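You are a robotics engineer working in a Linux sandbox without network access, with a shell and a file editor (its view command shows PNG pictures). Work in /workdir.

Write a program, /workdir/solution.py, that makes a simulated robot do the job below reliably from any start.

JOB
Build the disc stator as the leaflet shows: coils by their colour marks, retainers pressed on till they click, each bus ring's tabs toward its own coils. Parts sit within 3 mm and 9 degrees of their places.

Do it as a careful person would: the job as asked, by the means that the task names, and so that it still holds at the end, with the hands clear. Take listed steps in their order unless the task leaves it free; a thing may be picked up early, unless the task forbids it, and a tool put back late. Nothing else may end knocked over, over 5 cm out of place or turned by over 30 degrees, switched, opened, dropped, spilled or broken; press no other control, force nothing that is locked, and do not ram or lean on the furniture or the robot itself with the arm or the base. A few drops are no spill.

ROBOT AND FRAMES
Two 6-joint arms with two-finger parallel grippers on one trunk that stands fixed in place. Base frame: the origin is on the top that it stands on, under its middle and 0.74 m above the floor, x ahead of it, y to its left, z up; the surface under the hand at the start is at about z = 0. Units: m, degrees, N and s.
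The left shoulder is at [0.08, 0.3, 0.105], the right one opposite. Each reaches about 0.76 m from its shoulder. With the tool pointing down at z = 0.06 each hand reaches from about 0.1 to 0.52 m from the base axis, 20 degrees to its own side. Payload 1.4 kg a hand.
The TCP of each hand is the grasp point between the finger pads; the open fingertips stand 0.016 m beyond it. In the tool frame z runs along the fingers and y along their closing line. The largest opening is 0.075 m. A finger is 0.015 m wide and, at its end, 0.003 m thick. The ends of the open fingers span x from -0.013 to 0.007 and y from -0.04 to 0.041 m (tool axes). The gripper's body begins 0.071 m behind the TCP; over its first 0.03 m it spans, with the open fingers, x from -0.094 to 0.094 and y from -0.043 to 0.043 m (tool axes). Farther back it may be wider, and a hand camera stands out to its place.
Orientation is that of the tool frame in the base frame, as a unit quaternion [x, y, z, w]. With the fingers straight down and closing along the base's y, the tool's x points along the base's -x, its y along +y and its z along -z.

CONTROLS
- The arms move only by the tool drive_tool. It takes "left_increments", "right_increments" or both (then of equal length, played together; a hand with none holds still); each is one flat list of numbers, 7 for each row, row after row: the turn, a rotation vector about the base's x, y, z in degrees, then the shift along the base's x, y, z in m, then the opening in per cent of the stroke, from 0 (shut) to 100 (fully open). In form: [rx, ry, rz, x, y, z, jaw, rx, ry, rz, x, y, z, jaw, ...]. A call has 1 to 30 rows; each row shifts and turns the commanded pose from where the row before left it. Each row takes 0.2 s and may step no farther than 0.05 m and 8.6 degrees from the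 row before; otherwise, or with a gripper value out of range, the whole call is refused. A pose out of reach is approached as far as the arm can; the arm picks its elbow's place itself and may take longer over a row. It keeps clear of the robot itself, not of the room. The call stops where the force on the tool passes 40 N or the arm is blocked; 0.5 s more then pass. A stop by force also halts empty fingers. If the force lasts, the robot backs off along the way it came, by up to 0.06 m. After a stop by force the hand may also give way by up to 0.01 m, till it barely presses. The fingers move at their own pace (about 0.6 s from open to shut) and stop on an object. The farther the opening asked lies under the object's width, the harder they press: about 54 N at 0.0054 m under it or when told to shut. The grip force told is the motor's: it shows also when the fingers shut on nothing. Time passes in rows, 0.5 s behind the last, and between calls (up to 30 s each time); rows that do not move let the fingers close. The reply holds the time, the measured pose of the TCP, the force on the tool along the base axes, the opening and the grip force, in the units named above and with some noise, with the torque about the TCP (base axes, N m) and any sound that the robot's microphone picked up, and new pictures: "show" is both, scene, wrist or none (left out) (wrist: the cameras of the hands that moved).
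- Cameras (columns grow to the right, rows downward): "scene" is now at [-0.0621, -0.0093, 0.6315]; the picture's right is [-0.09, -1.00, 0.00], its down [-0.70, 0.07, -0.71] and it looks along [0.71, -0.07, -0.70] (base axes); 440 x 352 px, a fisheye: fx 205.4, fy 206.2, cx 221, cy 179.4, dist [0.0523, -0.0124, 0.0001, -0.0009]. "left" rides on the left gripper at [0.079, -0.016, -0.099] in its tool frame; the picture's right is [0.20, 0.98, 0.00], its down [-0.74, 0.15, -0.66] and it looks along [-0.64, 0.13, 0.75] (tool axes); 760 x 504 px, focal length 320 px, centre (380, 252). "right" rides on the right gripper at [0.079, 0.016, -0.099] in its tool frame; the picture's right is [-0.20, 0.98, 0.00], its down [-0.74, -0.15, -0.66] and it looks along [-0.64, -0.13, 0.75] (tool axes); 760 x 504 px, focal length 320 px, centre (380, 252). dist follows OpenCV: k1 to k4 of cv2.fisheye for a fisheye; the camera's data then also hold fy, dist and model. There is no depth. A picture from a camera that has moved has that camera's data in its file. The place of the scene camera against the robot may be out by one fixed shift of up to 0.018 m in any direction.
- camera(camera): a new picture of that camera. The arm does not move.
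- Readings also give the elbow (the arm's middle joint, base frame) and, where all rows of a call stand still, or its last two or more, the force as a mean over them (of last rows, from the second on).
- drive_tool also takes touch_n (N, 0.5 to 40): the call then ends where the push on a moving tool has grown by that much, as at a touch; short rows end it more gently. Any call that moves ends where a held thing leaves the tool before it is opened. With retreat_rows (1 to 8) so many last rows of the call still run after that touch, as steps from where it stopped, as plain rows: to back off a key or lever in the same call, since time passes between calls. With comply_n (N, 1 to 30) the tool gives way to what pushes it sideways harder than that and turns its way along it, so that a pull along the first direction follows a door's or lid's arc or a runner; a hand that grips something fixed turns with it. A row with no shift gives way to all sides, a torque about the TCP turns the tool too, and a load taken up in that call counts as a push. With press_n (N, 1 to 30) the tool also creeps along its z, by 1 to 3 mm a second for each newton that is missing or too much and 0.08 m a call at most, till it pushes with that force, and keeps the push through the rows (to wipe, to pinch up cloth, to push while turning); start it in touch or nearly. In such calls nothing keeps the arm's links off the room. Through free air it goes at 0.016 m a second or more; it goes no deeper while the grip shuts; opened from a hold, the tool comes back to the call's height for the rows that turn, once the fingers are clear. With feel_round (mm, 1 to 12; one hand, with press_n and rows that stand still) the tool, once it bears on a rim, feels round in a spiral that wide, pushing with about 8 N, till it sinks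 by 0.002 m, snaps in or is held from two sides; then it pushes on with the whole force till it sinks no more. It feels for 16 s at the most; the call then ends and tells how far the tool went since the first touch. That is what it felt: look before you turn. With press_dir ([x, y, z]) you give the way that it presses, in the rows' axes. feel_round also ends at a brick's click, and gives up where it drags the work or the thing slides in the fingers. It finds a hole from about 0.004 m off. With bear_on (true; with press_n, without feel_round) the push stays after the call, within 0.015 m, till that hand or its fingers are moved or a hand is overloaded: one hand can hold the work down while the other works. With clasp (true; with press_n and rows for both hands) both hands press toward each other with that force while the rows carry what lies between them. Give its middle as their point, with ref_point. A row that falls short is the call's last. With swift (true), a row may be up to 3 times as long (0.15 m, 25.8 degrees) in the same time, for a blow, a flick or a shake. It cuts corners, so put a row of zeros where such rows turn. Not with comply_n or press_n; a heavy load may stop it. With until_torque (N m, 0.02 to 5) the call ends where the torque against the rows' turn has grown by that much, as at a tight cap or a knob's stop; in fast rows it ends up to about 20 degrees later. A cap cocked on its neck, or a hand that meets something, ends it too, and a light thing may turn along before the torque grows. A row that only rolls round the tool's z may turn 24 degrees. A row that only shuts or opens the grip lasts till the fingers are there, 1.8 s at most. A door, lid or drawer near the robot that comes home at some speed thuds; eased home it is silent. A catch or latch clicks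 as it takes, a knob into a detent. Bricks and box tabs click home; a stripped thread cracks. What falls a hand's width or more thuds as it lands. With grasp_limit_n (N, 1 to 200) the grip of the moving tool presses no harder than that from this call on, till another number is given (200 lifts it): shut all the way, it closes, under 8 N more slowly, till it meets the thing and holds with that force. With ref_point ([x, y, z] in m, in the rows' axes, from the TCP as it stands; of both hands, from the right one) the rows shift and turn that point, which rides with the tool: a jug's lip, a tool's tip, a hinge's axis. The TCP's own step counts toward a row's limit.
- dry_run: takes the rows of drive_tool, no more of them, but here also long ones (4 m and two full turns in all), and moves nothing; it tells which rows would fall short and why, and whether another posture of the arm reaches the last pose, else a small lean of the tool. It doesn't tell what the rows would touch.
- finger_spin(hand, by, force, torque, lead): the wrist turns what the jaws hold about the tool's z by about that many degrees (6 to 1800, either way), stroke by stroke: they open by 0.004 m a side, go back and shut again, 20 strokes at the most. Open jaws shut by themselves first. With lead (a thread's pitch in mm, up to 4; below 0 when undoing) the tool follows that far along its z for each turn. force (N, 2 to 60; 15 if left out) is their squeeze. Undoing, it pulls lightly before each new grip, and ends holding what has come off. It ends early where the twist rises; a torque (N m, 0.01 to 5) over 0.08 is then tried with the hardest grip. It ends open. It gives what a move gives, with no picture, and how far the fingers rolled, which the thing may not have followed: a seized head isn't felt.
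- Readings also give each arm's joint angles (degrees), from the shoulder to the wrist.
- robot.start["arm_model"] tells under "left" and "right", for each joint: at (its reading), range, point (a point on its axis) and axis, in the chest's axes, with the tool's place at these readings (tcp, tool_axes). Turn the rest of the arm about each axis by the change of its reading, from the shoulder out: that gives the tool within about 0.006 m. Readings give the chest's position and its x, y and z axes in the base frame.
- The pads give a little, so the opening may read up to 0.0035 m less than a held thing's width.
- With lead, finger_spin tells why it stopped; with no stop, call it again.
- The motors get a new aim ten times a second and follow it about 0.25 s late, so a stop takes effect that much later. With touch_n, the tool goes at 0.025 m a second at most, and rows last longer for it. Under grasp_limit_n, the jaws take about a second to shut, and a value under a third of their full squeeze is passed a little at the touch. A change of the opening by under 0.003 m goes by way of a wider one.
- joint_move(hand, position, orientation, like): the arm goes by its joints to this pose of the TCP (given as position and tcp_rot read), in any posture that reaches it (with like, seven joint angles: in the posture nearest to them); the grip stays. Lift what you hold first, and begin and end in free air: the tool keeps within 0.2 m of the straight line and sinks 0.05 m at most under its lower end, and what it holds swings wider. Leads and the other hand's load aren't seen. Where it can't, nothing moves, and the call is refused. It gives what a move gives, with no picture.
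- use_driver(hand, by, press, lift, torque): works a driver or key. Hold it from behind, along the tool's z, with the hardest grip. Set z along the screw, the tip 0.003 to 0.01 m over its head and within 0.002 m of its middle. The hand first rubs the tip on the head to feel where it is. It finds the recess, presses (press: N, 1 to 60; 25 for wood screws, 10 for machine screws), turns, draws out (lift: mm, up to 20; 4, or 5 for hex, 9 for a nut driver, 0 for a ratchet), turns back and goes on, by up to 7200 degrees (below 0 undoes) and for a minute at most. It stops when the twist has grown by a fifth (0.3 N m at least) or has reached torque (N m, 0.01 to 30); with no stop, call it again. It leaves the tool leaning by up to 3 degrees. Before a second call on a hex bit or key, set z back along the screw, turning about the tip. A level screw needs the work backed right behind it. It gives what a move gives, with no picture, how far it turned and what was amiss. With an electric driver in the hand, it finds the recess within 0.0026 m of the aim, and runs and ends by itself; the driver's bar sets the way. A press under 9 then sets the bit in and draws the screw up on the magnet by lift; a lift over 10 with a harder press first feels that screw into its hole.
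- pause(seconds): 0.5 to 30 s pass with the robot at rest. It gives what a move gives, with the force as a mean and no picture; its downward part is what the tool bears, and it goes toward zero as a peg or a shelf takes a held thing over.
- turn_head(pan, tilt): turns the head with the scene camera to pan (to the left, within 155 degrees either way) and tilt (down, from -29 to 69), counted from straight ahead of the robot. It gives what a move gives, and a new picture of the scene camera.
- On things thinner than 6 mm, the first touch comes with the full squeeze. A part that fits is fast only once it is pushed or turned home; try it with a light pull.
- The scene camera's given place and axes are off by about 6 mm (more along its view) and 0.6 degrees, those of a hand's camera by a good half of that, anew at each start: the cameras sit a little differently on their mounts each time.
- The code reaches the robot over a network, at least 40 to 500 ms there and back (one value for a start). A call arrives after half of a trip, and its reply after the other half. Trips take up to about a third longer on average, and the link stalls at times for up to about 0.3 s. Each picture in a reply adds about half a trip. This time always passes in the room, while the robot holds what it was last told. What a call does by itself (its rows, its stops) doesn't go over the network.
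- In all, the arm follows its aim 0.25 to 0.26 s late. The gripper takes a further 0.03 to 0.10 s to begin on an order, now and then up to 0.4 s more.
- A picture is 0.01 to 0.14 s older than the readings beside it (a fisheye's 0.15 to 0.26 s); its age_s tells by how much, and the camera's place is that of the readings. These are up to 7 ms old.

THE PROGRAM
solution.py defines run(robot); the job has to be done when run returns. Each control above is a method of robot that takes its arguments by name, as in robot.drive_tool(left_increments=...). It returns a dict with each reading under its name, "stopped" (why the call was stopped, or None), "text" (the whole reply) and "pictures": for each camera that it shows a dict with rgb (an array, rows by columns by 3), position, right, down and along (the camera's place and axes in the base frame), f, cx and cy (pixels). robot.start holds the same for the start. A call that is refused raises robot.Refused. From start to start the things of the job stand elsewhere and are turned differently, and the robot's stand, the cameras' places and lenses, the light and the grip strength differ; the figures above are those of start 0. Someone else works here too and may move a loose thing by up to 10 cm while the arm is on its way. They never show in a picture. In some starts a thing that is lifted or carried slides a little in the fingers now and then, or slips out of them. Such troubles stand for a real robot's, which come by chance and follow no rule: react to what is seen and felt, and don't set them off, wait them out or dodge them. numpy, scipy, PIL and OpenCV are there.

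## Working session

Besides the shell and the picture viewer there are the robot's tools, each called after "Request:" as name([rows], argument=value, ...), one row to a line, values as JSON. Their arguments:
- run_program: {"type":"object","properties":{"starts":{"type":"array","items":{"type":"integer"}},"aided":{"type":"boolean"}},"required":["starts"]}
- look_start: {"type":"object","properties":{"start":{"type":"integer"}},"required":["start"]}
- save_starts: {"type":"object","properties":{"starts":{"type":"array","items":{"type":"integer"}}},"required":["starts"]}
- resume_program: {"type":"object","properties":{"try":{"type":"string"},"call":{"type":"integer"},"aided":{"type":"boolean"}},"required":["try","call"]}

Start 0 reads:
time: 0.0
left_position: [0.3987, 0.2975, 0.1333]
left_tcp_rot: [-0.003, 1.0, -0.003, 0.002]
left_ft_force: [-0.1, 0.0, 0.0]
left_wrist_torque: [0.01, 0.01, 0.0]
left_grip_width: 0.0749
left_grasp_force: 0.1
left_joint angles: [0.2, 24.9, 0.0, 72.2, 82.6, 89.7, 0.5]
left_elbow: [0.1929, 0.2996, 0.345]
right_position: [0.3983, -0.2974, 0.1307]
right_tcp_rot: [0.003, 1.0, 0.002, 0.001]
right_ft_force: [-0.3, 0.4, 0.6]
right_wrist_torque: [-0.01, 0.02, 0.04]
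right_grip_width: 0.0748
right_grasp_force: 0.1
right_joint angles: [0.2, 24.8, 0.0, 72.8, 82.2, 89.8, 0.6]
right_elbow: [0.1919, -0.3005, 0.344]
chest position: [0.0001, -0.0001, 0.105]
chest axes: [[1.0, 0.0, 0.0], [0.0, 1.0, 0.0], [0.0, 0.0, 1.0]]
head pan, tilt: [-5.4, 44.8]
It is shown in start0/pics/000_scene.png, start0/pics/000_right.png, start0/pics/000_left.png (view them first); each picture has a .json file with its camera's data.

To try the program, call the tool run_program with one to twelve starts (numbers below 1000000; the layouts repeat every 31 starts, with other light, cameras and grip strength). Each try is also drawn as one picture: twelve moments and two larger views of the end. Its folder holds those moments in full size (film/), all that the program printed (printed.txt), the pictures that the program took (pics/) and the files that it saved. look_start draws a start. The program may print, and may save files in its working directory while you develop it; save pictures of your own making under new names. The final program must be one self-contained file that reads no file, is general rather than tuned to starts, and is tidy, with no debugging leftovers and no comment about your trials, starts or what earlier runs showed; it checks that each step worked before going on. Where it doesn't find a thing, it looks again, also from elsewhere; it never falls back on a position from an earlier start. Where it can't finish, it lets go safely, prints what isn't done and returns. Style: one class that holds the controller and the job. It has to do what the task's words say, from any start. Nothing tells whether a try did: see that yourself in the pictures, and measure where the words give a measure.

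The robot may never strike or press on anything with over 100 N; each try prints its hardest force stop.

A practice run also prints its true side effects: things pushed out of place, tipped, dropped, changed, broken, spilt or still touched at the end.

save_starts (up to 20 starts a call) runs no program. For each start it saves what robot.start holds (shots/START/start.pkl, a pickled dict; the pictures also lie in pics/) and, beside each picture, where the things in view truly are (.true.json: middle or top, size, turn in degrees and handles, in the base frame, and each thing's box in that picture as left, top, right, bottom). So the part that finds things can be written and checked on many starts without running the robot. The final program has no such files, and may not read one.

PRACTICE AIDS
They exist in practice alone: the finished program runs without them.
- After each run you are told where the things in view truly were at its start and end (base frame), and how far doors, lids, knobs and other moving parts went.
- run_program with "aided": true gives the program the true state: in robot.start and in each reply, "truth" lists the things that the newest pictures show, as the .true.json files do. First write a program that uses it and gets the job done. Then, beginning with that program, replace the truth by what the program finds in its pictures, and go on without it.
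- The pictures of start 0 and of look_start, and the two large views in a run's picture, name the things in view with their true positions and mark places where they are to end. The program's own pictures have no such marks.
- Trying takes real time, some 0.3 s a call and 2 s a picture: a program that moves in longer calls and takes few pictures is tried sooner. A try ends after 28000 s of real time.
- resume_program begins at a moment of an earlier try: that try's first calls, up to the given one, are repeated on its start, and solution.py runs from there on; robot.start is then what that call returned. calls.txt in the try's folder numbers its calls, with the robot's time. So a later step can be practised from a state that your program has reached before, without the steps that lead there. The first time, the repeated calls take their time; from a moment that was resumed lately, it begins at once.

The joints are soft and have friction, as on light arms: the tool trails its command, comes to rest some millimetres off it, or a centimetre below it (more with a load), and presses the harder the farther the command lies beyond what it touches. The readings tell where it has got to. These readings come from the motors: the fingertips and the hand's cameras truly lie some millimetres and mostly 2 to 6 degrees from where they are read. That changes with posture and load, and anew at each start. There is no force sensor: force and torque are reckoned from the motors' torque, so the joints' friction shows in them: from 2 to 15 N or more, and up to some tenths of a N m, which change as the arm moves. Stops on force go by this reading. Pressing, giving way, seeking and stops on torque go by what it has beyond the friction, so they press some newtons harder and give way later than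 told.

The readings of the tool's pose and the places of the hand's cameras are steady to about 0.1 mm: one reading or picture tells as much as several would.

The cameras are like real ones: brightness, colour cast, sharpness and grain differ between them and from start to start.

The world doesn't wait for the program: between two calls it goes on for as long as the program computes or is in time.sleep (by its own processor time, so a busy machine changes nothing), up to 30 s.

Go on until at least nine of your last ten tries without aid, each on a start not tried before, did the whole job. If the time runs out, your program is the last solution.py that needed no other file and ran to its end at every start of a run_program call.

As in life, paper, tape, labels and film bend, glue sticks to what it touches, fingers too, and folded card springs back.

```bash
cd /workdir; ls -laR . | head -50; cat start0/pics/*.json; nproc; free -g; python3 -c "import cv2, scipy, numpy, sys; print(cv2.__version__, scipy.__version__, numpy.__version__, sys.version)"; pip list 2>/dev/null
```

```text
.:
total 16
drwxr-xr-x  4 agent agent 4096 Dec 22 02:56 .
drwxr-xr-x 22 root  root  4096 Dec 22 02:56 ..
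drwxr-xr-x  2 agent agent 4096 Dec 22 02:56 pics
drwxr-xr-x  3 agent agent 4096 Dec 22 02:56 start0

./pics:
total 8
drwxr-xr-x 2 agent agent 4096 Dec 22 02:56 .
drwxr-xr-x 4 agent agent 4096 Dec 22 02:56 ..

./start0:
total 12
drwxr-xr-x 3 agent agent 4096 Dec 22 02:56 .
drwxr-xr-x 4 agent agent 4096 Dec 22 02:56 ..
drwxr-xr-x 2 agent agent 4096 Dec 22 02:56 pics

./start0/pics:
total 1068
drwxr-xr-x 2 agent agent   4096 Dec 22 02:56 .
drwxr-xr-x 3 agent agent   4096 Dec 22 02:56 ..
-rw-r--r-- 1 agent agent    198 Jan  1  1970 000_left.json
-rw-r--r-- 1 agent agent 439775 Jan  1  1970 000_left.png
-rw-r--r-- 1 agent agent    200 Jan  1  1970 000_right.json
-rw-r--r-- 1 agent agent 417602 Jan  1  1970 000_right.png
-rw-r--r-- 1 agent agent    276 Jan  1  1970 000_scene.json
-rw-r--r-- 1 agent agent 212836 Jan  1  1970 000_scene.png
{"position": [0.3193, 0.2807, 0.2324], "right": [-0.207, 0.9783, -0.0047], "down": [0.7359, 0.1589, 0.6582], "along": [0.6447, 0.1328, -0.7529], "f": 320.3, "cx": 380.0, "cy": 252.0, "age_s": 0.035}{"position": [0.3194, -0.2808, 0.2302], "right": [0.2091, 0.9779, 0.0044], "down": [0.7373, -0.1607, 0.6562], "along": [0.6423, -0.1339, -0.7546], "f": 320.3, "cx": 380.0, "cy": 252.0, "age_s": 0.037}{"position": [-0.0621, -0.0093, 0.6315], "right": [-0.0942, -0.9956, 0.0], "down": [-0.7019, 0.0664, -0.7092], "along": [0.706, -0.0668, -0.705], "f": 205.4, "cx": 221.0, "cy": 179.4, "fy": 206.2, "dist": [0.0523, -0.0124, 0.0001, -0.0009], "model": "fisheye", "age_s": 0.207}2
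               total        used        free      shared  buff/cache   available
Mem:               3           0           3           0           0           3
Swap:              0           0           0
4.12.0 1.16.1 2.3.5 3.13.15 (main, Aug  5 2026, 12:25:43) [GCC 15.3.0]
```

View /workdir/start0/pics/000_scene.png

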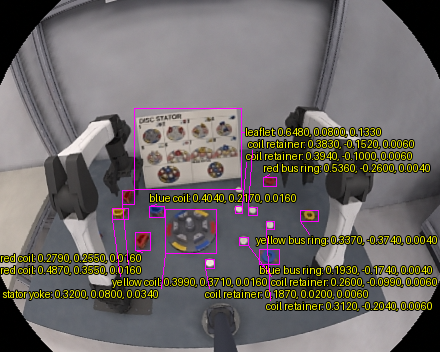

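View /workdir/start0/pics/000_right.png

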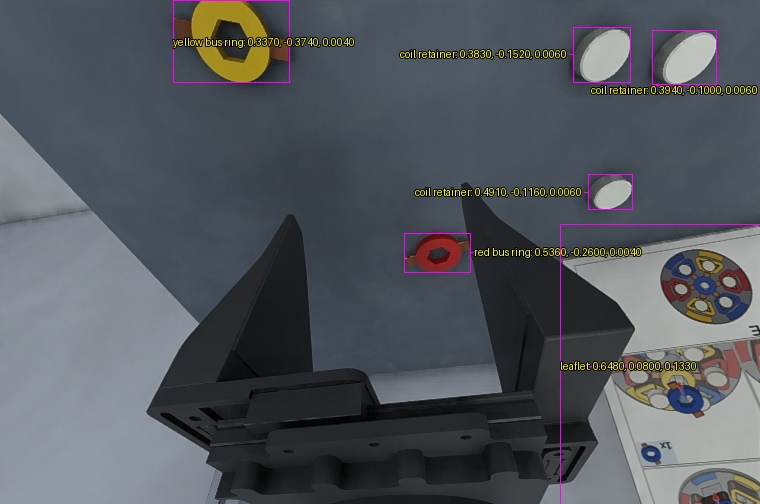

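View /workdir/start0/pics/000_left.png

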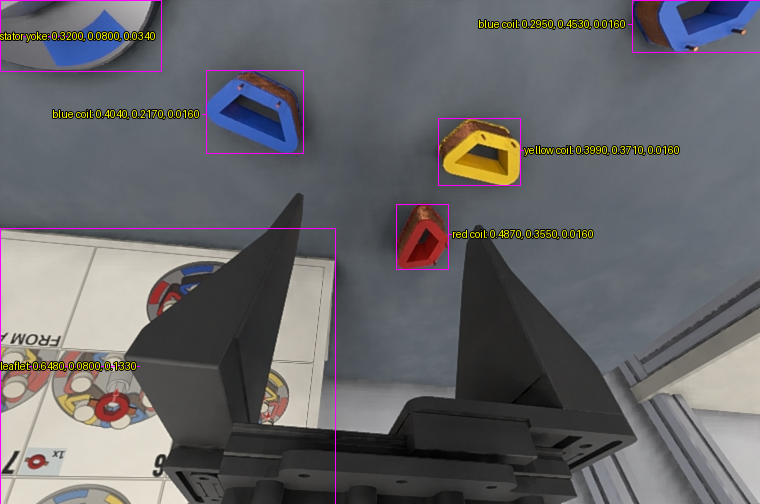

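Request:
save_starts(starts=[0,1,2,3,4,5,6,7,8,9,10,11,12,13,14,15,16,17,18,19])

```text
shots/0: start.pkl, pics/000_scene.true.json, pics/000_right.true.json, pics/000_left.true.json
shots/1: start.pkl, pics/000_scene.true.json, pics/000_right.true.json, pics/000_left.true.json
shots/2: start.pkl, pics/000_scene.true.json, pics/000_right.true.json, pics/000_left.true.json
shots/3: start.pkl, pics/000_scene.true.json, pics/000_right.true.json, pics/000_left.true.json
shots/4: start.pkl, pics/000_scene.true.json, pics/000_right.true.json, pics/000_left.true.json
shots/5: start.pkl, pics/000_scene.true.json, pics/000_right.true.json, pics/000_left.true.json
shots/6: start.pkl, pics/000_scene.true.json, pics/000_right.true.json, pics/000_left.true.json
shots/7: start.pkl, pics/000_scene.true.json, pics/000_right.true.json, pics/000_left.true.json
shots/8: start.pkl, pics/000_scene.true.json, pics/000_right.true.json, pics/000_left.true.json
shots/9: start.pkl, pics/000_scene.true.json, pics/000_right.true.json, pics/000_left.true.json
shots/10: start.pkl, pics/000_scene.true.json, pics/000_right.true.json, pics/000_left.true.json
shots/11: start.pkl, pics/000_scene.true.json, pics/000_right.true.json, pics/000_left.true.json
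shots/12: start.pkl, pics/000_scene.true.json, pics/000_right.true.json, pics/000_left.true.json
shots/13: start.pkl, pics/000_scene.true.json, pics/000_right.true.json, pics/000_left.true.json
shots/14: start.pkl, pics/000_scene.true.json, pics/000_right.true.json, pics/000_left.true.json
shots/15: start.pkl, pics/000_scene.true.json, pics/000_right.true.json, pics/000_left.true.json
shots/16: start.pkl, pics/000_scene.true.json, pics/000_right.true.json, pics/000_left.true.json
shots/17: start.pkl, pics/000_scene.true.json, pics/000_right.true.json, pics/000_left.true.json
shots/18: start.pkl, pics/000_scene.true.json, pics/000_right.true.json, pics/000_left.true.json
shots/19: start.pkl, pics/000_scene.true.json, pics/000_right.true.json, pics/000_left.true.json
```

Request:
look_start(start=1)

```text
time: 0.0
left_position: [0.3992, 0.2971, 0.1293]
left_tcp_rot: [-0.003, 1.0, -0.002, 0.002]
left_ft_force: [-0.1, -0.8, 0.9]
left_wrist_torque: [-0.01, -0.05, 0.02]
left_grip_width: 0.0749
left_grasp_force: 0.0
left_joint angles: [0.2, 24.9, 0.0, 73.2, 81.7, 89.7, 0.5]
left_elbow: [0.1895, 0.2998, 0.3458]
right_position: [0.3982, -0.2975, 0.1311]
right_tcp_rot: [0.003, 1.0, 0.004, 0.001]
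right_ft_force: [0.5, -0.3, 0.6]
right_wrist_torque: [0.02, -0.04, -0.01]
right_grip_width: 0.075
right_grasp_force: 0.0
right_joint angles: [0.2, 24.8, 0.0, 72.9, 82.2, 89.6, 0.5]
right_elbow: [0.1903, -0.2998, 0.3505]
chest position: [0.0, 0.0001, 0.1051]
chest axes: [[1.0, 0.0, 0.0], [0.0, 1.0, 0.0], [0.0, 0.0, 1.0]]
head pan, tilt: [-8.4, 68.8]
pictures: runs/002_start1/pics/000_scene.png, runs/002_start1/pics/000_right.png, runs/002_start1/pics/000_left.png
```

```bash
cd /workdir; ls shots/0 shots/0/pics; cat shots/0/pics/000_scene.true.json; echo; python3 -c "
import pickle
d=pickle.load(open('shots/0/start.pkl','rb'))
for k,v in d.items():
    if k=='pictures':
        for c,p in v.items(): print(c,{a:(b if a!='rgb' else b.shape) for a,b in p.items()})
    else: print(k,':',v)
"
```

```text
shots/0:
pics
start.pkl

shots/0/pics:
000_left.json
000_left.png
000_left.true.json
000_right.json
000_right.png
000_right.true.json
000_scene.json
000_scene.png
000_scene.true.json
{"time_s": 0.0, "things": [{"name": "red coil", "centre": [0.279, 0.255, 0.016], "size": [0.033, 0.057, 0.031], "yaw": -112.0, "tilt": 0, "foot_top_z": [0.0, 0.031], "box": [135, 232, 150, 250]}, {"name": "blue coil", "centre": [0.295, 0.453, 0.016], "size": [0.033, 0.057, 0.031], "yaw": -147.0, "tilt": 0, "foot_top_z": [0.0, 0.031]}, {"name": "blue coil", "centre": [0.404, 0.217, 0.016], "size": [0.033, 0.057, 0.031], "yaw": -14.0, "tilt": 0, "foot_top_z": [0.0, 0.031], "box": [149, 206, 164, 217]}, {"name": "red coil", "centre": [0.487, 0.355, 0.016], "size": [0.033, 0.057, 0.031], "yaw": -97.0, "tilt": 0, "foot_top_z": [0.0, 0.031], "box": [122, 190, 134, 204]}, {"name": "yellow coil", "centre": [0.399, 0.371, 0.016], "size": [0.033, 0.057, 0.031], "yaw": -2.0, "tilt": 0, "foot_top_z": [0.0,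 0.031], "box": [112, 208, 128, 219]}, {"name": "red bus ring", "centre": [0.536, -0.26, 0.004], "size": [0.066, 0.044, 0.008], "yaw": 101.0, "tilt": 0, "foot_top_z": [0.0, 0.008], "box": [263, 177, 276, 186]}, {"name": "yellow bus ring", "centre": [0.337, -0.374, 0.004], "size": [0.066, 0.044, 0.008], "yaw": 71.0, "tilt": 0, "foot_top_z": [0.0, 0.008], "box": [300, 210, 318, 221]}, {"name": "blue bus ring", "centre": [0.193, -0.174, 0.004], "size": [0.066, 0.044, 0.008], "yaw": -128.0, "tilt": 0, "foot_top_z": [0.0, 0.008], "box": [259, 249, 279, 264]}, {"name": "coil retainer", "centre": [0.187, 0.02, 0.006], "size": [0.028, 0.028, 0.012], "yaw": 146.0, "tilt": 0, "foot_top_z": [0.0, 0.012], "box": [205, 259, 214, 268]}, {"name": "coil retainer", "centre": [0.394, -0.1, 0.006], "size": [0.028, 0.028, 0.012], "yaw": -157.0, "tilt": 0, "foot_top_z": [0.0, 0.012], "box": [235, 206, 242, 213]}, {"name": "coil retainer", "centre": [0.26, -0.099, 0.006], "size": [0.028, 0.028, 0.012], "yaw": 152.0, "tilt": 0, "foot_top_z": [0.0, 0.012], "box": [239, 237, 248, 245]}, {"name": "coil retainer", "centre": [0.383, -0.152, 0.006], "size": [0.028, 0.028, 0.012], "yaw": -175.0, "tilt": 0, "foot_top_z": [0.0, 0.012], "box": [248, 207, 257, 215]}, {"name": "coil retainer", "centre": [0.491, -0.116, 0.006], "size": [0.028, 0.028, 0.012], "yaw": -172.0, "tilt": 0, "foot_top_z": [0.0, 0.012]}, {"name": "coil retainer", "centre": [0.312, -0.204, 0.006], "size": [0.028, 0.028, 0.012], "yaw": -123.0, "tilt": 0, "foot_top_z": [0.0, 0.012], "box": [266, 221, 274, 229]}, {"name": "stator yoke", "centre": [0.32, 0.08, 0.034], "size": [0.18, 0.18, 0.067], "yaw": -90.0, "tilt": 0, "foot_top_z": [0.0, 0.067], "box": [165, 209, 216, 253]}, {"name": "leaflet", "centre": [0.648, 0.08, 0.133], "size":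 [0.42, 0.193, 0.265], "yaw": -86.0, "tilt": 0, "foot_top_z": [0.0, 0.265], "box": [134, 108, 241, 189]}]}
stopped : None
text : time: 0.0
left_position: [0.3987, 0.2975, 0.1333]
left_tcp_rot: [-0.003, 1.0, -0.003, 0.002]
left_ft_force: [-0.1, 0.0, 0.0]
left_wrist_torque: [0.01, 0.01, 0.0]
left_grip_width: 0.0749
left_grasp_force: 0.1
left_joint angles: [0.2, 24.9, 0.0, 72.2, 82.6, 89.7, 0.5]
left_elbow: [0.1929, 0.2996, 0.345]
right_position: [0.3983, -0.2974, 0.1307]
right_tcp_rot: [0.003, 1.0, 0.002, 0.001]
right_ft_force: [-0.3, 0.4, 0.6]
right_wrist_torque: [-0.01, 0.02, 0.04]
right_grip_width: 0.0748
right_grasp_force: 0.1
right_joint angles: [0.2, 24.8, 0.0, 72.8, 82.2, 89.8, 0.6]
right_elbow: [0.1919, -0.3005, 0.344]
chest position: [0.0001, -0.0001, 0.105]
chest axes: [[1.0, 0.0, 0.0], [0.0, 1.0, 0.0], [0.0, 0.0, 1.0]]
head pan, tilt: [-5.4, 44.8]
time : 0.0
left_position : [0.3987, 0.2975, 0.1333]
left_tcp_rot : [-0.003, 1.0, -0.003, 0.002]
left_ft_force : [-0.1, 0.0, 0.0]
left_wrist_torque : [0.01, 0.01, 0.0]
left_grip_width : 0.0749
left_grasp_force : 0.1
left_joint angles : [0.2, 24.9, 0.0, 72.2, 82.6, 89.7, 0.5]
left_elbow : [0.1929, 0.2996, 0.345]
right_position : [0.3983, -0.2974, 0.1307]
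right_tcp_rot : [0.003, 1.0, 0.002, 0.001]
right_ft_force : [-0.3, 0.4, 0.6]
right_wrist_torque : [-0.01, 0.02, 0.04]
right_grip_width : 0.0748
right_grasp_force : 0.1
right_joint angles : [0.2, 24.8, 0.0, 72.8, 82.2, 89.8, 0.6]
right_elbow : [0.1919, -0.3005, 0.344]
chest position : [0.0001, -0.0001, 0.105]
chest axes : [[1.0, 0.0, 0.0], [0.0, 1.0, 0.0], [0.0, 0.0, 1.0]]
head pan, tilt : [-5.4, 44.8]
scene {'position': array([-0.0621, -0.0093,  0.6315]), 'right': array([-0.0942, -0.9956,  0.    ]), 'down': array([-0.7019,  0.0664, -0.7092]), 'along': array([ 0.706 , -0.0668, -0.705 ]), 'f': 205.4, 'cx': 221.0, 'cy': 179.4, 'fy': 206.2, 'dist': array([ 0.0523, -0.0124,  0.0001, -0.0009]), 'model': 'fisheye', 'age_s': 0.207, 'rgb': (352, 440, 3)}
right {'position': array([ 0.3194, -0.2808,  0.2302]), 'right': array([0.2091, 0.9779, 0.0044]), 'down': array([ 0.7373, -0.1607,  0.6562]), 'along': array([ 0.6423, -0.1339, -0.7546]), 'f': 320.3, 'cx': 380.0, 'cy': 252.0, 'age_s': 0.037, 'rgb': (504, 760, 3)}
left {'position': array([0.3193, 0.2807, 0.2324]), 'right': array([-0.207 ,  0.9783, -0.0047]), 'down': array([0.7359, 0.1589, 0.6582]), 'along': array([ 0.6447,  0.1328, -0.7529]), 'f': 320.3, 'cx': 380.0, 'cy': 252.0, 'age_s': 0.035, 'rgb': (504, 760, 3)}
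arm_model : {'left': {'at': [0.24, 24.89, 0.0, 72.25, 82.63, 89.74, 0.52], 'range': [[-148.0, 173.0], [-88.0, 118.0], [0.0, 0.0], [2.0, 175.0], [-88.0, 88.0], [2.0, 178.0], [-118.0, 118.0]], 'point': [[0.06, 0.3, -0.0409], [0.08, 0.2999, 0.0], [0.08, 0.2999, 0.0], [0.1911, 0.2994, 0.2395], [0.4417, 0.2984, 0.2686], [0.4815, 0.2982, 0.1948], [0.4421, 0.2982, 0.1593]], 'axis': [[0.0, 0.0, -1.0], [0.0043, 1.0, 0.0], [0.0, 0.0, 0.0], [0.0043, 1.0, 0.0], [0.0043, 1.0, 0.0], [1.0, -0.0043, 0.0042], [-0.0042, 0.0046, 1.0]], 'slides': [False, False, False, False, False, False, False], 'tcp': [0.3987, 0.2974, 0.0282], 'tool_axes': [[-1.0, -0.0048, -0.0041], [-0.0048, 1.0, -0.0046], [0.0042, -0.0046, -1.0]]}, 'right': {'at': [0.24, 24.85, 0.0, 72.84, 82.24, 89.77, 0.57], 'range': [[-148.0, 173.0], [-88.0, 118.0], [0.0, 0.0], [2.0, 175.0], [-88.0, 88.0], [2.0, 178.0], [-118.0, 118.0]], 'point': [[0.06, -0.3, -0.0409], [0.08, -0.2999, 0.0], [0.08, -0.2999, 0.0], [0.1909, -0.2994, 0.2396], [0.4418, -0.2984, 0.2663], [0.4814, -0.2982, 0.1924], [0.4419, -0.2983, 0.157]], 'axis': [[0.0, 0.0, 1.0], [-0.0042, 1.0, 0.0], [0.0, 0.0, 0.0], [-0.0042, 1.0, 0.0], [-0.0042, 1.0, 0.0], [-1.0, -0.0042, -0.0014], [0.0014, 0.004, -1.0]], 'slides': [False, False, False, False, False, False, False], 'tcp': [0.3981, -0.2975, 0.0259], 'tool_axes': [[-1.0, 0.0058, -0.0013], [0.0058, 1.0, 0.004], [0.0014, 0.004, -1.0]]}}
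```

View /workdir/runs/002_start1/pics/000_scene.png

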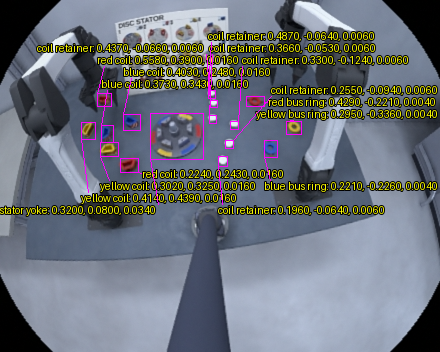

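Request:
save_starts(starts=[20,21,22,23,24,25,26,27,28,29,30])

```text
shots/20: start.pkl, pics/000_scene.true.json, pics/000_right.true.json, pics/000_left.true.json
shots/21: start.pkl, pics/000_scene.true.json, pics/000_right.true.json, pics/000_left.true.json
shots/22: start.pkl, pics/000_scene.true.json, pics/000_right.true.json, pics/000_left.true.json
shots/23: start.pkl, pics/000_scene.true.json, pics/000_right.true.json, pics/000_left.true.json
shots/24: start.pkl, pics/000_scene.true.json, pics/000_right.true.json, pics/000_left.true.json
shots/25: start.pkl, pics/000_scene.true.json, pics/000_right.true.json, pics/000_left.true.json
shots/26: start.pkl, pics/000_scene.true.json, pics/000_right.true.json, pics/000_left.true.json
shots/27: start.pkl, pics/000_scene.true.json, pics/000_right.true.json, pics/000_left.true.json
shots/28: start.pkl, pics/000_scene.true.json, pics/000_right.true.json, pics/000_left.true.json
shots/29: start.pkl, pics/000_scene.true.json, pics/000_right.true.json, pics/000_left.true.json
shots/30: start.pkl, pics/000_scene.true.json, pics/000_right.true.json, pics/000_left.true.json
```

```bash
cd /workdir; mkdir -p dev view; cat > dev/lay.py <<'E'
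import json,glob,pickle,numpy as np
from PIL import Image
for s in range(31):
    try: d=pickle.load(open(f'shots/{s}/start.pkl','rb'))
    except Exception as e: continue
    th={}
    for c in ['scene','left','right']:
        for t in json.load(open(f'shots/{s}/pics/000_{c}.true.json'))['things']:
            th[(t['name'],tuple(t['centre']))]=t
    print('start',s,d['head pan, tilt'],d['pictures']['scene']['position'],d['pictures']['scene']['f'],d['pictures']['left']['f'],d['pictures']['right']['f'],d['left_position'],d['right_position'], len(th))
    print('   ',' | '.join(f"{k[0]} {k[1][0]:.3f},{k[1][1]:.3f} {t['yaw']:.0f}"+(f" T{t['tilt']}" if t['tilt'] else '') for k,t in sorted(th.items())).replace('coil retainer','ret').replace('bus ring','R').replace(' coil','C'))
ims=[Image.open(f'shots/{s}/pics/000_scene.png') for s in range(12)]
W=Image.new('RGB',(440*4,352*3))
for i,im in enumerate(ims): W.paste(im,(440*(i%4),352*(i//4)))
W.save('view/a.png')
E
python3 dev/lay.py
```

```text
start 0 [-5.4, 44.8] [-0.0621 -0.0093  0.6315] 205.4 320.3 320.3 [0.3987, 0.2975, 0.1333] [0.3983, -0.2974, 0.1307] 16
    blue R 0.193,-0.174 -128 | blueC 0.295,0.453 -147 | blueC 0.404,0.217 -14 | ret 0.187,0.020 146 | ret 0.260,-0.099 152 | ret 0.312,-0.204 -123 | ret 0.383,-0.152 -175 | ret 0.394,-0.100 -157 | ret 0.491,-0.116 -172 | leaflet 0.648,0.080 -86 | red R 0.536,-0.260 101 | redC 0.279,0.255 -112 | redC 0.487,0.355 -97 | stator yoke 0.320,0.080 -90 | yellow R 0.337,-0.374 71 | yellowC 0.399,0.371 -2
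start 1 [-8.4, 68.8] [-0.0962 -0.0094  0.5969] 205.4 320.3 320.3 [0.3992, 0.2971, 0.1293] [0.3982, -0.2975, 0.1311] 16
    blue R 0.221,-0.226 -7 | blueC 0.373,0.343 87 | blueC 0.403,0.248 -39 | ret 0.196,-0.064 -165 | ret 0.255,-0.094 -76 | ret 0.330,-0.124 126 | ret 0.366,-0.053 152 | ret 0.437,-0.066 166 | ret 0.487,-0.064 -92 | red R 0.429,-0.221 72 | redC 0.224,0.243 8 | redC 0.558,0.390 -25 | stator yoke 0.320,0.080 -90 | yellow R 0.295,-0.336 30 | yellowC 0.302,0.325 178 | yellowC 0.414,0.439 -110
start 2 [0.3, 39.7] [-5.640e-02  5.000e-04  6.406e-01] 205.4 320.3 320.3 [0.3972, 0.2973, 0.1326] [0.3993, -0.2972, 0.131] 16
    blue R 0.130,-0.204 60 | blueC 0.446,0.257 -175 | ret 0.190,-0.020 30 | ret 0.199,-0.105 -12 | ret 0.224,-0.232 -108 | ret 0.313,-0.062 171 | ret 0.320,-0.119 -33 | ret 0.375,-0.187 155 | leaflet 0.634,0.094 -83 | red R 0.368,-0.269 150 | redC 0.209,0.225 170 | redC 0.370,0.395 55 | stator yoke 0.320,0.080 -90 | yellow R 0.286,-0.351 84 | yellowC 0.176,0.377 111 | yellowC 0.420,0.476 112
start 3 [12.5, 43.4] [-0.0624  0.0217  0.634 ] 205.4 320.3 320.3 [0.3979, 0.297, 0.1322] [0.3986, -0.2976, 0.1311] 16
    blue R 0.175,-0.230 97 | blueC 0.469,0.191 92 | ret 0.180,-0.025 5 | ret 0.208,-0.140 127 | ret 0.249,-0.013 -167 | ret 0.340,-0.070 -123 | ret 0.367,-0.152 95 | ret 0.396,-0.048 176 | leaflet 0.645,0.195 -89 | red R 0.394,-0.226 -136 | redC 0.313,0.279 73 | redC 0.446,0.397 50 | stator yoke 0.320,0.130 -90 | yellow R 0.263,-0.390 -26 | yellowC 0.324,0.415 -52 | yellowC 0.507,0.471 -116
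start 4 [11.5, 58.6] [-0.081   0.0161  0.6098] 205.4 320.3 320.3 [0.3971, 0.2972, 0.1338] [0.3975, -0.2975, 0.1318] 16
    blue R 0.240,-0.258 145 | blueC 0.183,0.565 -128 | blueC 0.465,0.270 9 | ret 0.151,0.086 -115 | ret 0.168,-0.072 144 | ret 0.349,-0.144 -175 | ret 0.402,-0.126 -139 | ret 0.469,0.027 -106 | ret 0.491,-0.172 -170 | red R 0.356,-0.221 133 | redC 0.312,0.271 -98 | redC 0.445,0.437 -65 | stator yoke 0.320,0.080 -90 | yellow R 0.340,-0.345 -22 | yellowC 0.326,0.358 45 | yellowC 0.526,0.404 -103
start 5 [9.3, 68.8] [-0.0963  0.0104  0.5969] 205.4 320.3 320.3 [0.3985, 0.2975, 0.1296] [0.3988, -0.2974, 0.1309] 16
    blue R 0.197,-0.261 -12 | blueC 0.400,0.260 68 | ret 0.164,-0.069 -150 | ret 0.222,-0.133 -179 | ret 0.327,-0.225 -116 | ret 0.372,-0.077 -155 | ret 0.446,0.044 -85 | ret 0.502,-0.108 -122 | leaflet 0.642,0.182 -94 | red R 0.418,-0.234 -8 | redC 0.287,0.267 101 | redC 0.483,0.348 -85 | stator yoke 0.320,0.080 -90 | yellow R 0.374,-0.352 46 | yellowC 0.165,0.292 -55 | yellowC 0.420,0.479 3
start 6 [-8.6, 66.8] [-0.0929 -0.0101  0.5992] 205.4 320.3 320.3 [0.3992, 0.2973, 0.1316] [0.3986, -0.2984, 0.131] 16
    blue R 0.096,-0.084 -155 | blueC 0.347,0.316 -142 | ret 0.134,0.004 -104 | ret 0.171,-0.101 -173 | ret 0.244,-0.047 -72 | ret 0.306,-0.135 -62 | ret 0.306,-0.058 57 | ret 0.398,0.031 -67 | leaflet 0.592,0.008 -93 | red R 0.319,-0.209 -126 | redC 0.289,0.229 -42 | redC 0.529,0.350 92 | stator yoke 0.270,0.080 -90 | yellow R 0.251,-0.352 6 | yellowC 0.194,0.348 104 | yellowC 0.366,0.420 -141
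start 7 [-1.6, 58.4] [-0.0791 -0.0023  0.61  ] 205.4 320.3 320.3 [0.3992, 0.2976, 0.12] [0.3982, -0.2977, 0.1309] 16
    blue R 0.111,-0.173 -58 | blueC 0.229,0.555 -32 | blueC 0.455,0.373 -41 | ret 0.166,-0.088 -97 | ret 0.220,0.033 116 | ret 0.296,-0.013 147 | ret 0.348,0.034 -169 | ret 0.387,-0.079 -122 | ret 0.441,0.061 175 | leaflet 0.641,0.168 -90 | red R 0.401,-0.163 -64 | redC 0.362,0.365 157 | stator yoke 0.320,0.180 -90 | yellow R 0.457,-0.300 -162 | yellowC 0.197,0.341 -24 | yellowC 0.312,0.448 -98
start 8 [-5.7, 62.7] [-0.0859 -0.0075  0.6043] 205.4 320.3 320.3 [0.3995, 0.2971, 0.1215] [0.3984, -0.2975, 0.1312] 16
    blue R 0.250,-0.250 49 | blueC 0.215,0.296 176 | blueC 0.420,0.231 135 | ret 0.222,-0.151 -87 | ret 0.254,-0.088 159 | ret 0.309,-0.175 -161 | ret 0.311,-0.052 -61 | ret 0.444,-0.062 -110 | ret 0.464,0.087 -96 | red R 0.463,-0.217 112 | redC 0.237,0.219 -15 | redC 0.380,0.371 -167 | stator yoke 0.320,0.080 -90 | yellow R 0.371,-0.386 10 | yellowC 0.304,0.252 -5 | yellowC 0.480,0.507 -162
start 9 [-8.6, 63.3] [-0.0874 -0.011   0.6034] 205.4 320.3 320.3 [0.3988, 0.2971, 0.1204] [0.3996, -0.2978, 0.1307] 16
    blue R 0.278,-0.228 -170 | blueC 0.317,0.385 39 | blueC 0.418,0.262 161 | ret 0.117,-0.076 -40 | ret 0.229,-0.053 141 | ret 0.324,-0.133 175 | ret 0.382,-0.099 -178 | ret 0.428,-0.125 -179 | ret 0.432,-0.069 81 | red R 0.477,-0.233 154 | redC 0.286,0.250 31 | redC 0.396,0.349 45 | stator yoke 0.320,0.080 -90 | yellow R 0.175,-0.307 -136 | yellowC 0.185,0.368 -7 | yellowC 0.388,0.427 -11
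start 10 [4.2, 68.8] [-0.0956  0.0047  0.597 ] 205.4 320.3 320.3 [0.3988, 0.2973, 0.1315] [0.3981, -0.2979, 0.131] 16
    blue R 0.285,-0.238 -127 | blueC 0.129,0.415 -170 | blueC 0.429,0.216 -125 | ret 0.186,-0.068 -175 | ret 0.237,-0.108 93 | ret 0.252,-0.058 65 | ret 0.377,-0.168 -46 | ret 0.383,-0.052 -11 | ret 0.463,0.072 -18 | leaflet 0.607,0.142 -90 | red R 0.506,-0.272 48 | redC 0.265,0.265 37 | redC 0.416,0.328 174 | yellow R 0.345,-0.410 -100 | yellowC 0.319,0.361 -116 | yellowC 0.386,0.449 77
start 11 [-7.1, 68.8] [-0.096  -0.008   0.5969] 205.4 320.3 320.3 [0.3982, 0.2972, 0.1334] [0.3974, -0.2974, 0.132] 16
    blue R 0.114,-0.149 10 | blueC 0.173,0.460 72 | blueC 0.349,0.279 -75 | ret 0.228,-0.091 133 | ret 0.238,-0.018 177 | ret 0.320,-0.074 62 | ret 0.424,-0.064 167 | ret 0.425,-0.127 35 | ret 0.478,-0.110 -76 | leaflet 0.601,0.162 -86 | red R 0.447,-0.301 -175 | redC 0.231,0.291 -23 | redC 0.391,0.350 93 | yellow R 0.228,-0.364 -47 | yellowC 0.297,0.355 16 | yellowC 0.486,0.440 -147
start 12 [31.7, 54.7] [-0.0867  0.0454  0.6156] 205.4 320.3 320.3 [0.3982, 0.2977, 0.1374] [0.3982, -0.2975, 0.1311] 16
    blue R 0.245,-0.223 -18 | blueC 0.334,0.519 -140 | blueC 0.449,0.322 0 | ret 0.169,0.066 67 | ret 0.264,-0.147 -153 | ret 0.299,-0.068 88 | ret 0.383,-0.033 49 | ret 0.438,-0.147 5 | ret 0.455,0.108 -43 | red R 0.616,-0.147 116 | redC 0.154,0.195 20 | redC 0.385,0.414 145 | stator yoke 0.320,0.130 -90 | yellow R 0.436,-0.247 -173 | yellowC 0.342,0.285 85 | yellowC 0.446,0.502 6
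start 13 [33.6, 38.3] [-0.0727  0.058   0.643 ] 205.4 320.3 320.3 [0.3997, 0.2979, 0.1099] [0.3969, -0.2979, 0.1321] 16
    blue R 0.276,-0.047 117 | blueC 0.374,0.669 -99 | blueC 0.473,0.460 151 | ret 0.256,0.154 -117 | ret 0.272,0.082 143 | ret 0.339,0.051 79 | ret 0.362,0.101 -160 | ret 0.425,0.126 -151 | ret 0.443,0.069 -154 | red R 0.424,-0.060 -139 | redC 0.303,0.532 176 | redC 0.359,0.441 136 | stator yoke 0.320,0.280 -90 | yellow R 0.479,-0.194 42 | yellowC 0.139,0.447 30 | yellowC 0.562,0.652 -89
start 14 [-6.8, 39.7] [-0.0572 -0.0123  0.6406] 205.4 320.3 320.3 [0.3984, 0.2972, 0.129] [0.3996, -0.2984, 0.1309] 16
    blue R 0.337,-0.215 -120 | blueC 0.188,0.266 33 | blueC 0.442,0.254 105 | ret 0.162,0.006 -64 | ret 0.262,-0.133 169 | ret 0.353,-0.047 -15 | ret 0.408,-0.128 35 | ret 0.419,-0.066 59 | ret 0.483,-0.124 -107 | red R 0.433,-0.249 158 | redC 0.298,0.229 -46 | redC 0.420,0.315 79 | stator yoke 0.320,0.080 -90 | yellow R 0.442,-0.332 20 | yellowC 0.330,0.442 -110 | yellowC 0.522,0.117 -11
start 15 [22.8, 68.8] [-0.1005  0.0251  0.597 ] 205.4 320.3 320.3 [0.3987, 0.2974, 0.1331] [0.3986, -0.2972, 0.1311] 16
    blue R 0.152,-0.212 112 | blueC 0.470,0.169 120 | ret 0.197,-0.091 -8 | ret 0.221,-0.151 -70 | ret 0.248,-0.087 -174 | ret 0.420,-0.141 -70 | ret 0.461,-0.023 169 | ret 0.505,-0.188 8 | leaflet 0.647,0.200 -84 | red R 0.409,-0.234 58 | redC 0.227,0.252 -57 | redC 0.415,0.253 149 | stator yoke 0.320,0.080 -90 | yellow R 0.346,-0.353 175 | yellowC 0.328,0.410 65 | yellowC 0.371,0.328 -112
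start 16 [-4.8, 51.3] [-0.0696 -0.0076  0.6208] 205.4 320.3 320.3 [0.3991, 0.2969, 0.1191] [0.3979, -0.2973, 0.1309] 16
    blue R 0.295,-0.171 26 | blueC 0.270,0.529 -159 | blueC 0.383,0.399 102 | ret 0.116,0.061 7 | ret 0.168,-0.008 -5 | ret 0.224,0.003 3 | ret 0.316,0.034 -35 | ret 0.386,-0.038 171 | leaflet 0.627,0.131 -97 | red R 0.425,-0.225 20 | redC 0.301,0.410 167 | redC 0.454,0.359 180 | stator yoke 0.320,0.180 -90 | yellow R 0.458,-0.327 -57 | yellowC 0.367,0.483 -26 | yellowC 0.460,0.520 -124
start 17 [12.1, 47.4] [-0.0666  0.02    0.6272] 205.4 320.3 320.3 [0.3966, 0.2975, 0.1335] [0.3994, -0.2979, 0.131] 16
    blue R 0.132,-0.170 -35 | blueC 0.383,0.391 -127 | ret 0.088,-0.069 106 | ret 0.184,-0.012 -117 | ret 0.276,-0.074 -25 | ret 0.348,-0.081 -5 | ret 0.361,-0.017 -154 | ret 0.416,0.002 178 | leaflet 0.587,0.117 -86 | red R 0.502,-0.165 -140 | redC 0.227,0.355 96 | redC 0.479,0.374 -76 | stator yoke 0.270,0.130 -90 | yellow R 0.181,-0.312 -136 | yellowC 0.048,0.461 -62 | yellowC 0.458,0.527 78
start 18 [5.0, 68.8] [-0.0957  0.0056  0.5969] 205.4 320.3 320.3 [0.3976, 0.2972, 0.133] [0.3991, -0.2976, 0.1311] 16
    blue R 0.251,-0.246 37 | blueC 0.444,0.187 30 | ret 0.157,-0.117 156 | ret 0.171,-0.046 30 | ret 0.287,-0.072 -171 | ret 0.356,-0.073 126 | ret 0.411,-0.129 -39 | ret 0.451,-0.044 45 | leaflet 0.600,0.083 -92 | red R 0.410,-0.247 21 | redC 0.287,0.238 -156 | redC 0.474,0.345 136 | stator yoke 0.270,0.080 -90 | yellow R 0.375,-0.390 -9 | yellowC 0.301,0.475 31 | yellowC 0.315,0.327 -66
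start 19 [-3.1, 66.1] [-0.0911 -0.0037  0.6001] 205.4 320.3 320.3 [0.3999, 0.2975, 0.1195] [0.3989, -0.2977, 0.1313] 16
    blue R 0.267,-0.319 -78 | blueC 0.163,0.455 15 | blueC 0.260,0.247 22 | ret 0.142,0.011 147 | ret 0.201,-0.167 -51 | ret 0.313,-0.128 40 | ret 0.387,-0.094 36 | ret 0.475,0.003 24 | ret 0.479,-0.058 -22 | red R 0.421,-0.268 -74 | redC 0.130,0.185 -83 | redC 0.430,0.281 -154 | stator yoke 0.320,0.080 -90 | yellow R 0.357,-0.371 -90 | yellowC 0.274,0.414 119 | yellowC 0.396,0.367 -173
start 20 [8.7, 66.0] [-0.0916  0.0104  0.6001] 205.4 320.3 320.3 [0.3991, 0.2971, 0.132] [0.3994, -0.297, 0.1308] 16
    blue R 0.194,-0.220 6 | blueC 0.287,0.585 83 | blueC 0.471,0.311 166 | ret 0.163,-0.028 -109 | ret 0.170,0.057 -112 | ret 0.256,-0.029 -157 | ret 0.319,0.005 -170 | ret 0.341,-0.131 -88 | ret 0.380,-0.039 173 | leaflet 0.640,0.259 -84 | red R 0.495,-0.166 -72 | redC 0.294,0.319 -110 | redC 0.391,0.380 -24 | stator yoke 0.320,0.180 -90 | yellow R 0.323,-0.307 167 | yellowC 0.437,0.461 87
start 21 [12.7, 40.6] [-0.0598  0.0226  0.639 ] 205.4 320.3 320.3 [0.3991, 0.2969, 0.1289] [0.3998, -0.2978, 0.1307] 16
    blue R 0.272,-0.179 45 | blueC 0.318,0.416 84 | blueC 0.418,0.237 -4 | ret 0.123,0.052 -98 | ret 0.268,-0.098 -162 | ret 0.291,-0.045 -163 | ret 0.364,-0.058 -146 | ret 0.427,-0.045 -53 | ret 0.433,-0.132 -157 | leaflet 0.596,0.032 -96 | red R 0.366,-0.223 -178 | redC 0.255,0.323 69 | redC 0.263,0.229 -78 | stator yoke 0.320,0.080 -90 | yellow R 0.235,-0.347 -25 | yellowC 0.482,0.470 151
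start 22 [14.3, 53.1] [-0.0744  0.0218  0.6179] 205.4 320.3 320.3 [0.3994, 0.2973, 0.1144] [0.398, -0.2978, 0.1311] 16
    blue R 0.288,-0.174 -96 | blueC 0.332,0.440 -108 | blueC 0.428,0.227 -13 | ret 0.082,-0.093 105 | ret 0.190,-0.004 25 | ret 0.246,-0.045 -158 | ret 0.370,-0.227 -167 | ret 0.379,-0.077 167 | ret 0.464,-0.118 164 | red R 0.587,-0.208 112 | redC 0.337,0.234 0 | redC 0.477,0.389 -130 | stator yoke 0.320,0.080 -90 | yellow R 0.412,-0.351 -8 | yellowC 0.211,0.298 -19 | yellowC 0.378,0.320 135
start 23 [23.5, 48.7] [-0.0738  0.0374  0.625 ] 205.4 320.3 320.3 [0.3987, 0.2972, 0.132] [0.3981, -0.2974, 0.131] 16
    blue R 0.132,-0.093 -155 | blueC 0.298,0.615 47 | blueC 0.349,0.357 -145 | ret 0.157,0.048 75 | ret 0.205,-0.031 -155 | ret 0.260,-0.084 -172 | ret 0.278,0.007 -45 | ret 0.347,0.043 -4 | ret 0.429,-0.050 92 | red R 0.405,-0.131 -28 | redC 0.258,0.320 166 | redC 0.438,0.431 38 | stator yoke 0.270,0.180 -90 | yellow R 0.330,-0.262 37 | yellowC 0.295,0.453 130 | yellowC 0.477,0.525 -44
start 24 [9.4, 68.8] [-0.0963  0.0105  0.5969] 205.4 320.3 320.3 [0.3992, 0.2968, 0.125] [0.3974, -0.2977, 0.1315] 15
    blue R 0.178,-0.206 -124 | blueC 0.219,0.586 53 | blueC 0.396,0.291 22 | ret 0.180,0.014 90 | ret 0.223,-0.053 155 | ret 0.313,-0.014 171 | ret 0.318,-0.091 157 | ret 0.413,0.004 120 | ret 0.486,0.006 4 | leaflet 0.633,0.078 -95 | red R 0.391,-0.196 -74 | redC 0.320,0.389 15 | redC 0.324,0.470 -144 | stator yoke 0.320,0.130 -90 | yellow R 0.350,-0.375 -19
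start 25 [-9.6, 51.7] [-0.071  -0.0151  0.6201] 205.4 320.3 320.3 [0.3969, 0.2972, 0.133] [0.3992, -0.2993, 0.1308] 16
    blue R 0.331,-0.255 -82 | blueC 0.351,0.328 -67 | blueC 0.403,0.581 -103 | ret 0.108,-0.031 123 | ret 0.127,-0.114 -154 | ret 0.267,-0.166 -168 | ret 0.323,-0.059 161 | ret 0.329,-0.113 -136 | ret 0.437,-0.150 -21 | red R 0.432,-0.284 -94 | redC 0.306,0.235 94 | redC 0.444,0.397 -89 | stator yoke 0.320,0.080 -90 | yellow R 0.228,-0.340 93 | yellowC 0.337,0.417 -47 | yellowC 0.507,0.506 37
start 26 [-0.4, 45.7] [-0.0625 -0.0008  0.63  ] 205.4 320.3 320.3 [0.3993, 0.2976, 0.1316] [0.3987, -0.2975, 0.1311] 16
    blue R 0.184,-0.082 -93 | blueC 0.364,0.368 122 | blueC 0.469,0.140 117 | ret 0.181,0.023 -148 | ret 0.260,-0.079 171 | ret 0.337,-0.115 -178 | ret 0.389,-0.075 41 | ret 0.463,-0.105 172 | ret 0.486,-0.025 7 | red R 0.374,-0.228 -166 | redC 0.248,0.280 -44 | redC 0.560,0.385 21 | stator yoke 0.320,0.080 -90 | yellow R 0.368,-0.350 -19 | yellowC 0.365,0.278 -47 | yellowC 0.538,0.474 74
start 27 [24.5, 57.2] [-0.0846  0.0343  0.6119] 205.4 320.3 320.3 [0.3965, 0.2969, 0.1316] [0.3996, -0.2977, 0.1308] 16
    blue R 0.185,-0.233 -86 | blueC 0.188,0.501 169 | blueC 0.409,0.217 79 | ret 0.181,0.039 -51 | ret 0.190,-0.097 136 | ret 0.248,-0.077 10 | ret 0.327,-0.135 -98 | ret 0.345,-0.067 -110 | ret 0.436,-0.087 92 | leaflet 0.618,0.190 -102 | red R 0.333,-0.233 10 | redC 0.165,0.202 -44 | redC 0.343,0.382 -76 | yellow R 0.263,-0.383 -166 | yellowC 0.293,0.291 -94 | yellowC 0.421,0.372 139
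start 28 [19.3, 42.7] [-0.0651  0.0332  0.6351] 205.4 320.3 320.3 [0.3985, 0.2972, 0.1369] [0.3973, -0.2974, 0.1321] 16
    blue R 0.184,-0.176 -62 | blueC 0.346,0.301 108 | blueC 0.359,0.515 -156 | ret 0.154,-0.002 26 | ret 0.287,-0.080 -166 | ret 0.379,-0.109 -176 | ret 0.396,-0.044 -24 | ret 0.453,-0.150 -89 | ret 0.460,-0.085 -60 | red R 0.391,-0.244 -81 | redC 0.283,0.224 -136 | redC 0.485,0.341 107 | stator yoke 0.320,0.080 -90 | yellow R 0.214,-0.314 104 | yellowC 0.259,0.354 126 | yellowC 0.558,0.354 -176
start 29 [3.5, 58.2] [-0.0789  0.005   0.6105] 205.4 320.3 320.3 [0.3989, 0.2973, 0.1329] [0.3984, -0.2975, 0.131] 16
    blue R 0.176,-0.283 109 | blueC 0.153,0.458 -22 | blueC 0.411,0.146 -24 | ret 0.157,-0.102 -129 | ret 0.171,-0.045 -150 | ret 0.235,-0.125 68 | ret 0.335,-0.215 103 | ret 0.359,-0.086 -153 | ret 0.402,-0.024 146 | red R 0.442,-0.299 -52 | redC 0.297,0.247 -6 | redC 0.523,0.255 43 | stator yoke 0.270,0.080 -90 | yellow R 0.310,-0.386 146 | yellowC 0.201,0.312 -134 | yellowC 0.421,0.518 -146
start 30 [4.9, 67.0] [-0.0928  0.0058  0.5989] 205.4 320.3 320.3 [0.3983, 0.2969, 0.1358] [0.398, -0.2979, 0.131] 16
    blue R 0.202,-0.129 78 | blueC 0.493,0.147 137 | ret 0.218,-0.049 -122 | ret 0.294,-0.106 175 | ret 0.348,-0.055 46 | ret 0.415,-0.104 168 | ret 0.447,-0.055 -21 | ret 0.501,-0.007 79 | leaflet 0.664,0.047 -90 | red R 0.370,-0.254 79 | redC 0.287,0.258 85 | redC 0.463,0.284 -170 | stator yoke 0.320,0.080 -90 | yellow R 0.229,-0.361 -33 | yellowC 0.234,0.351 5 | yellowC 0.500,0.459 173
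```

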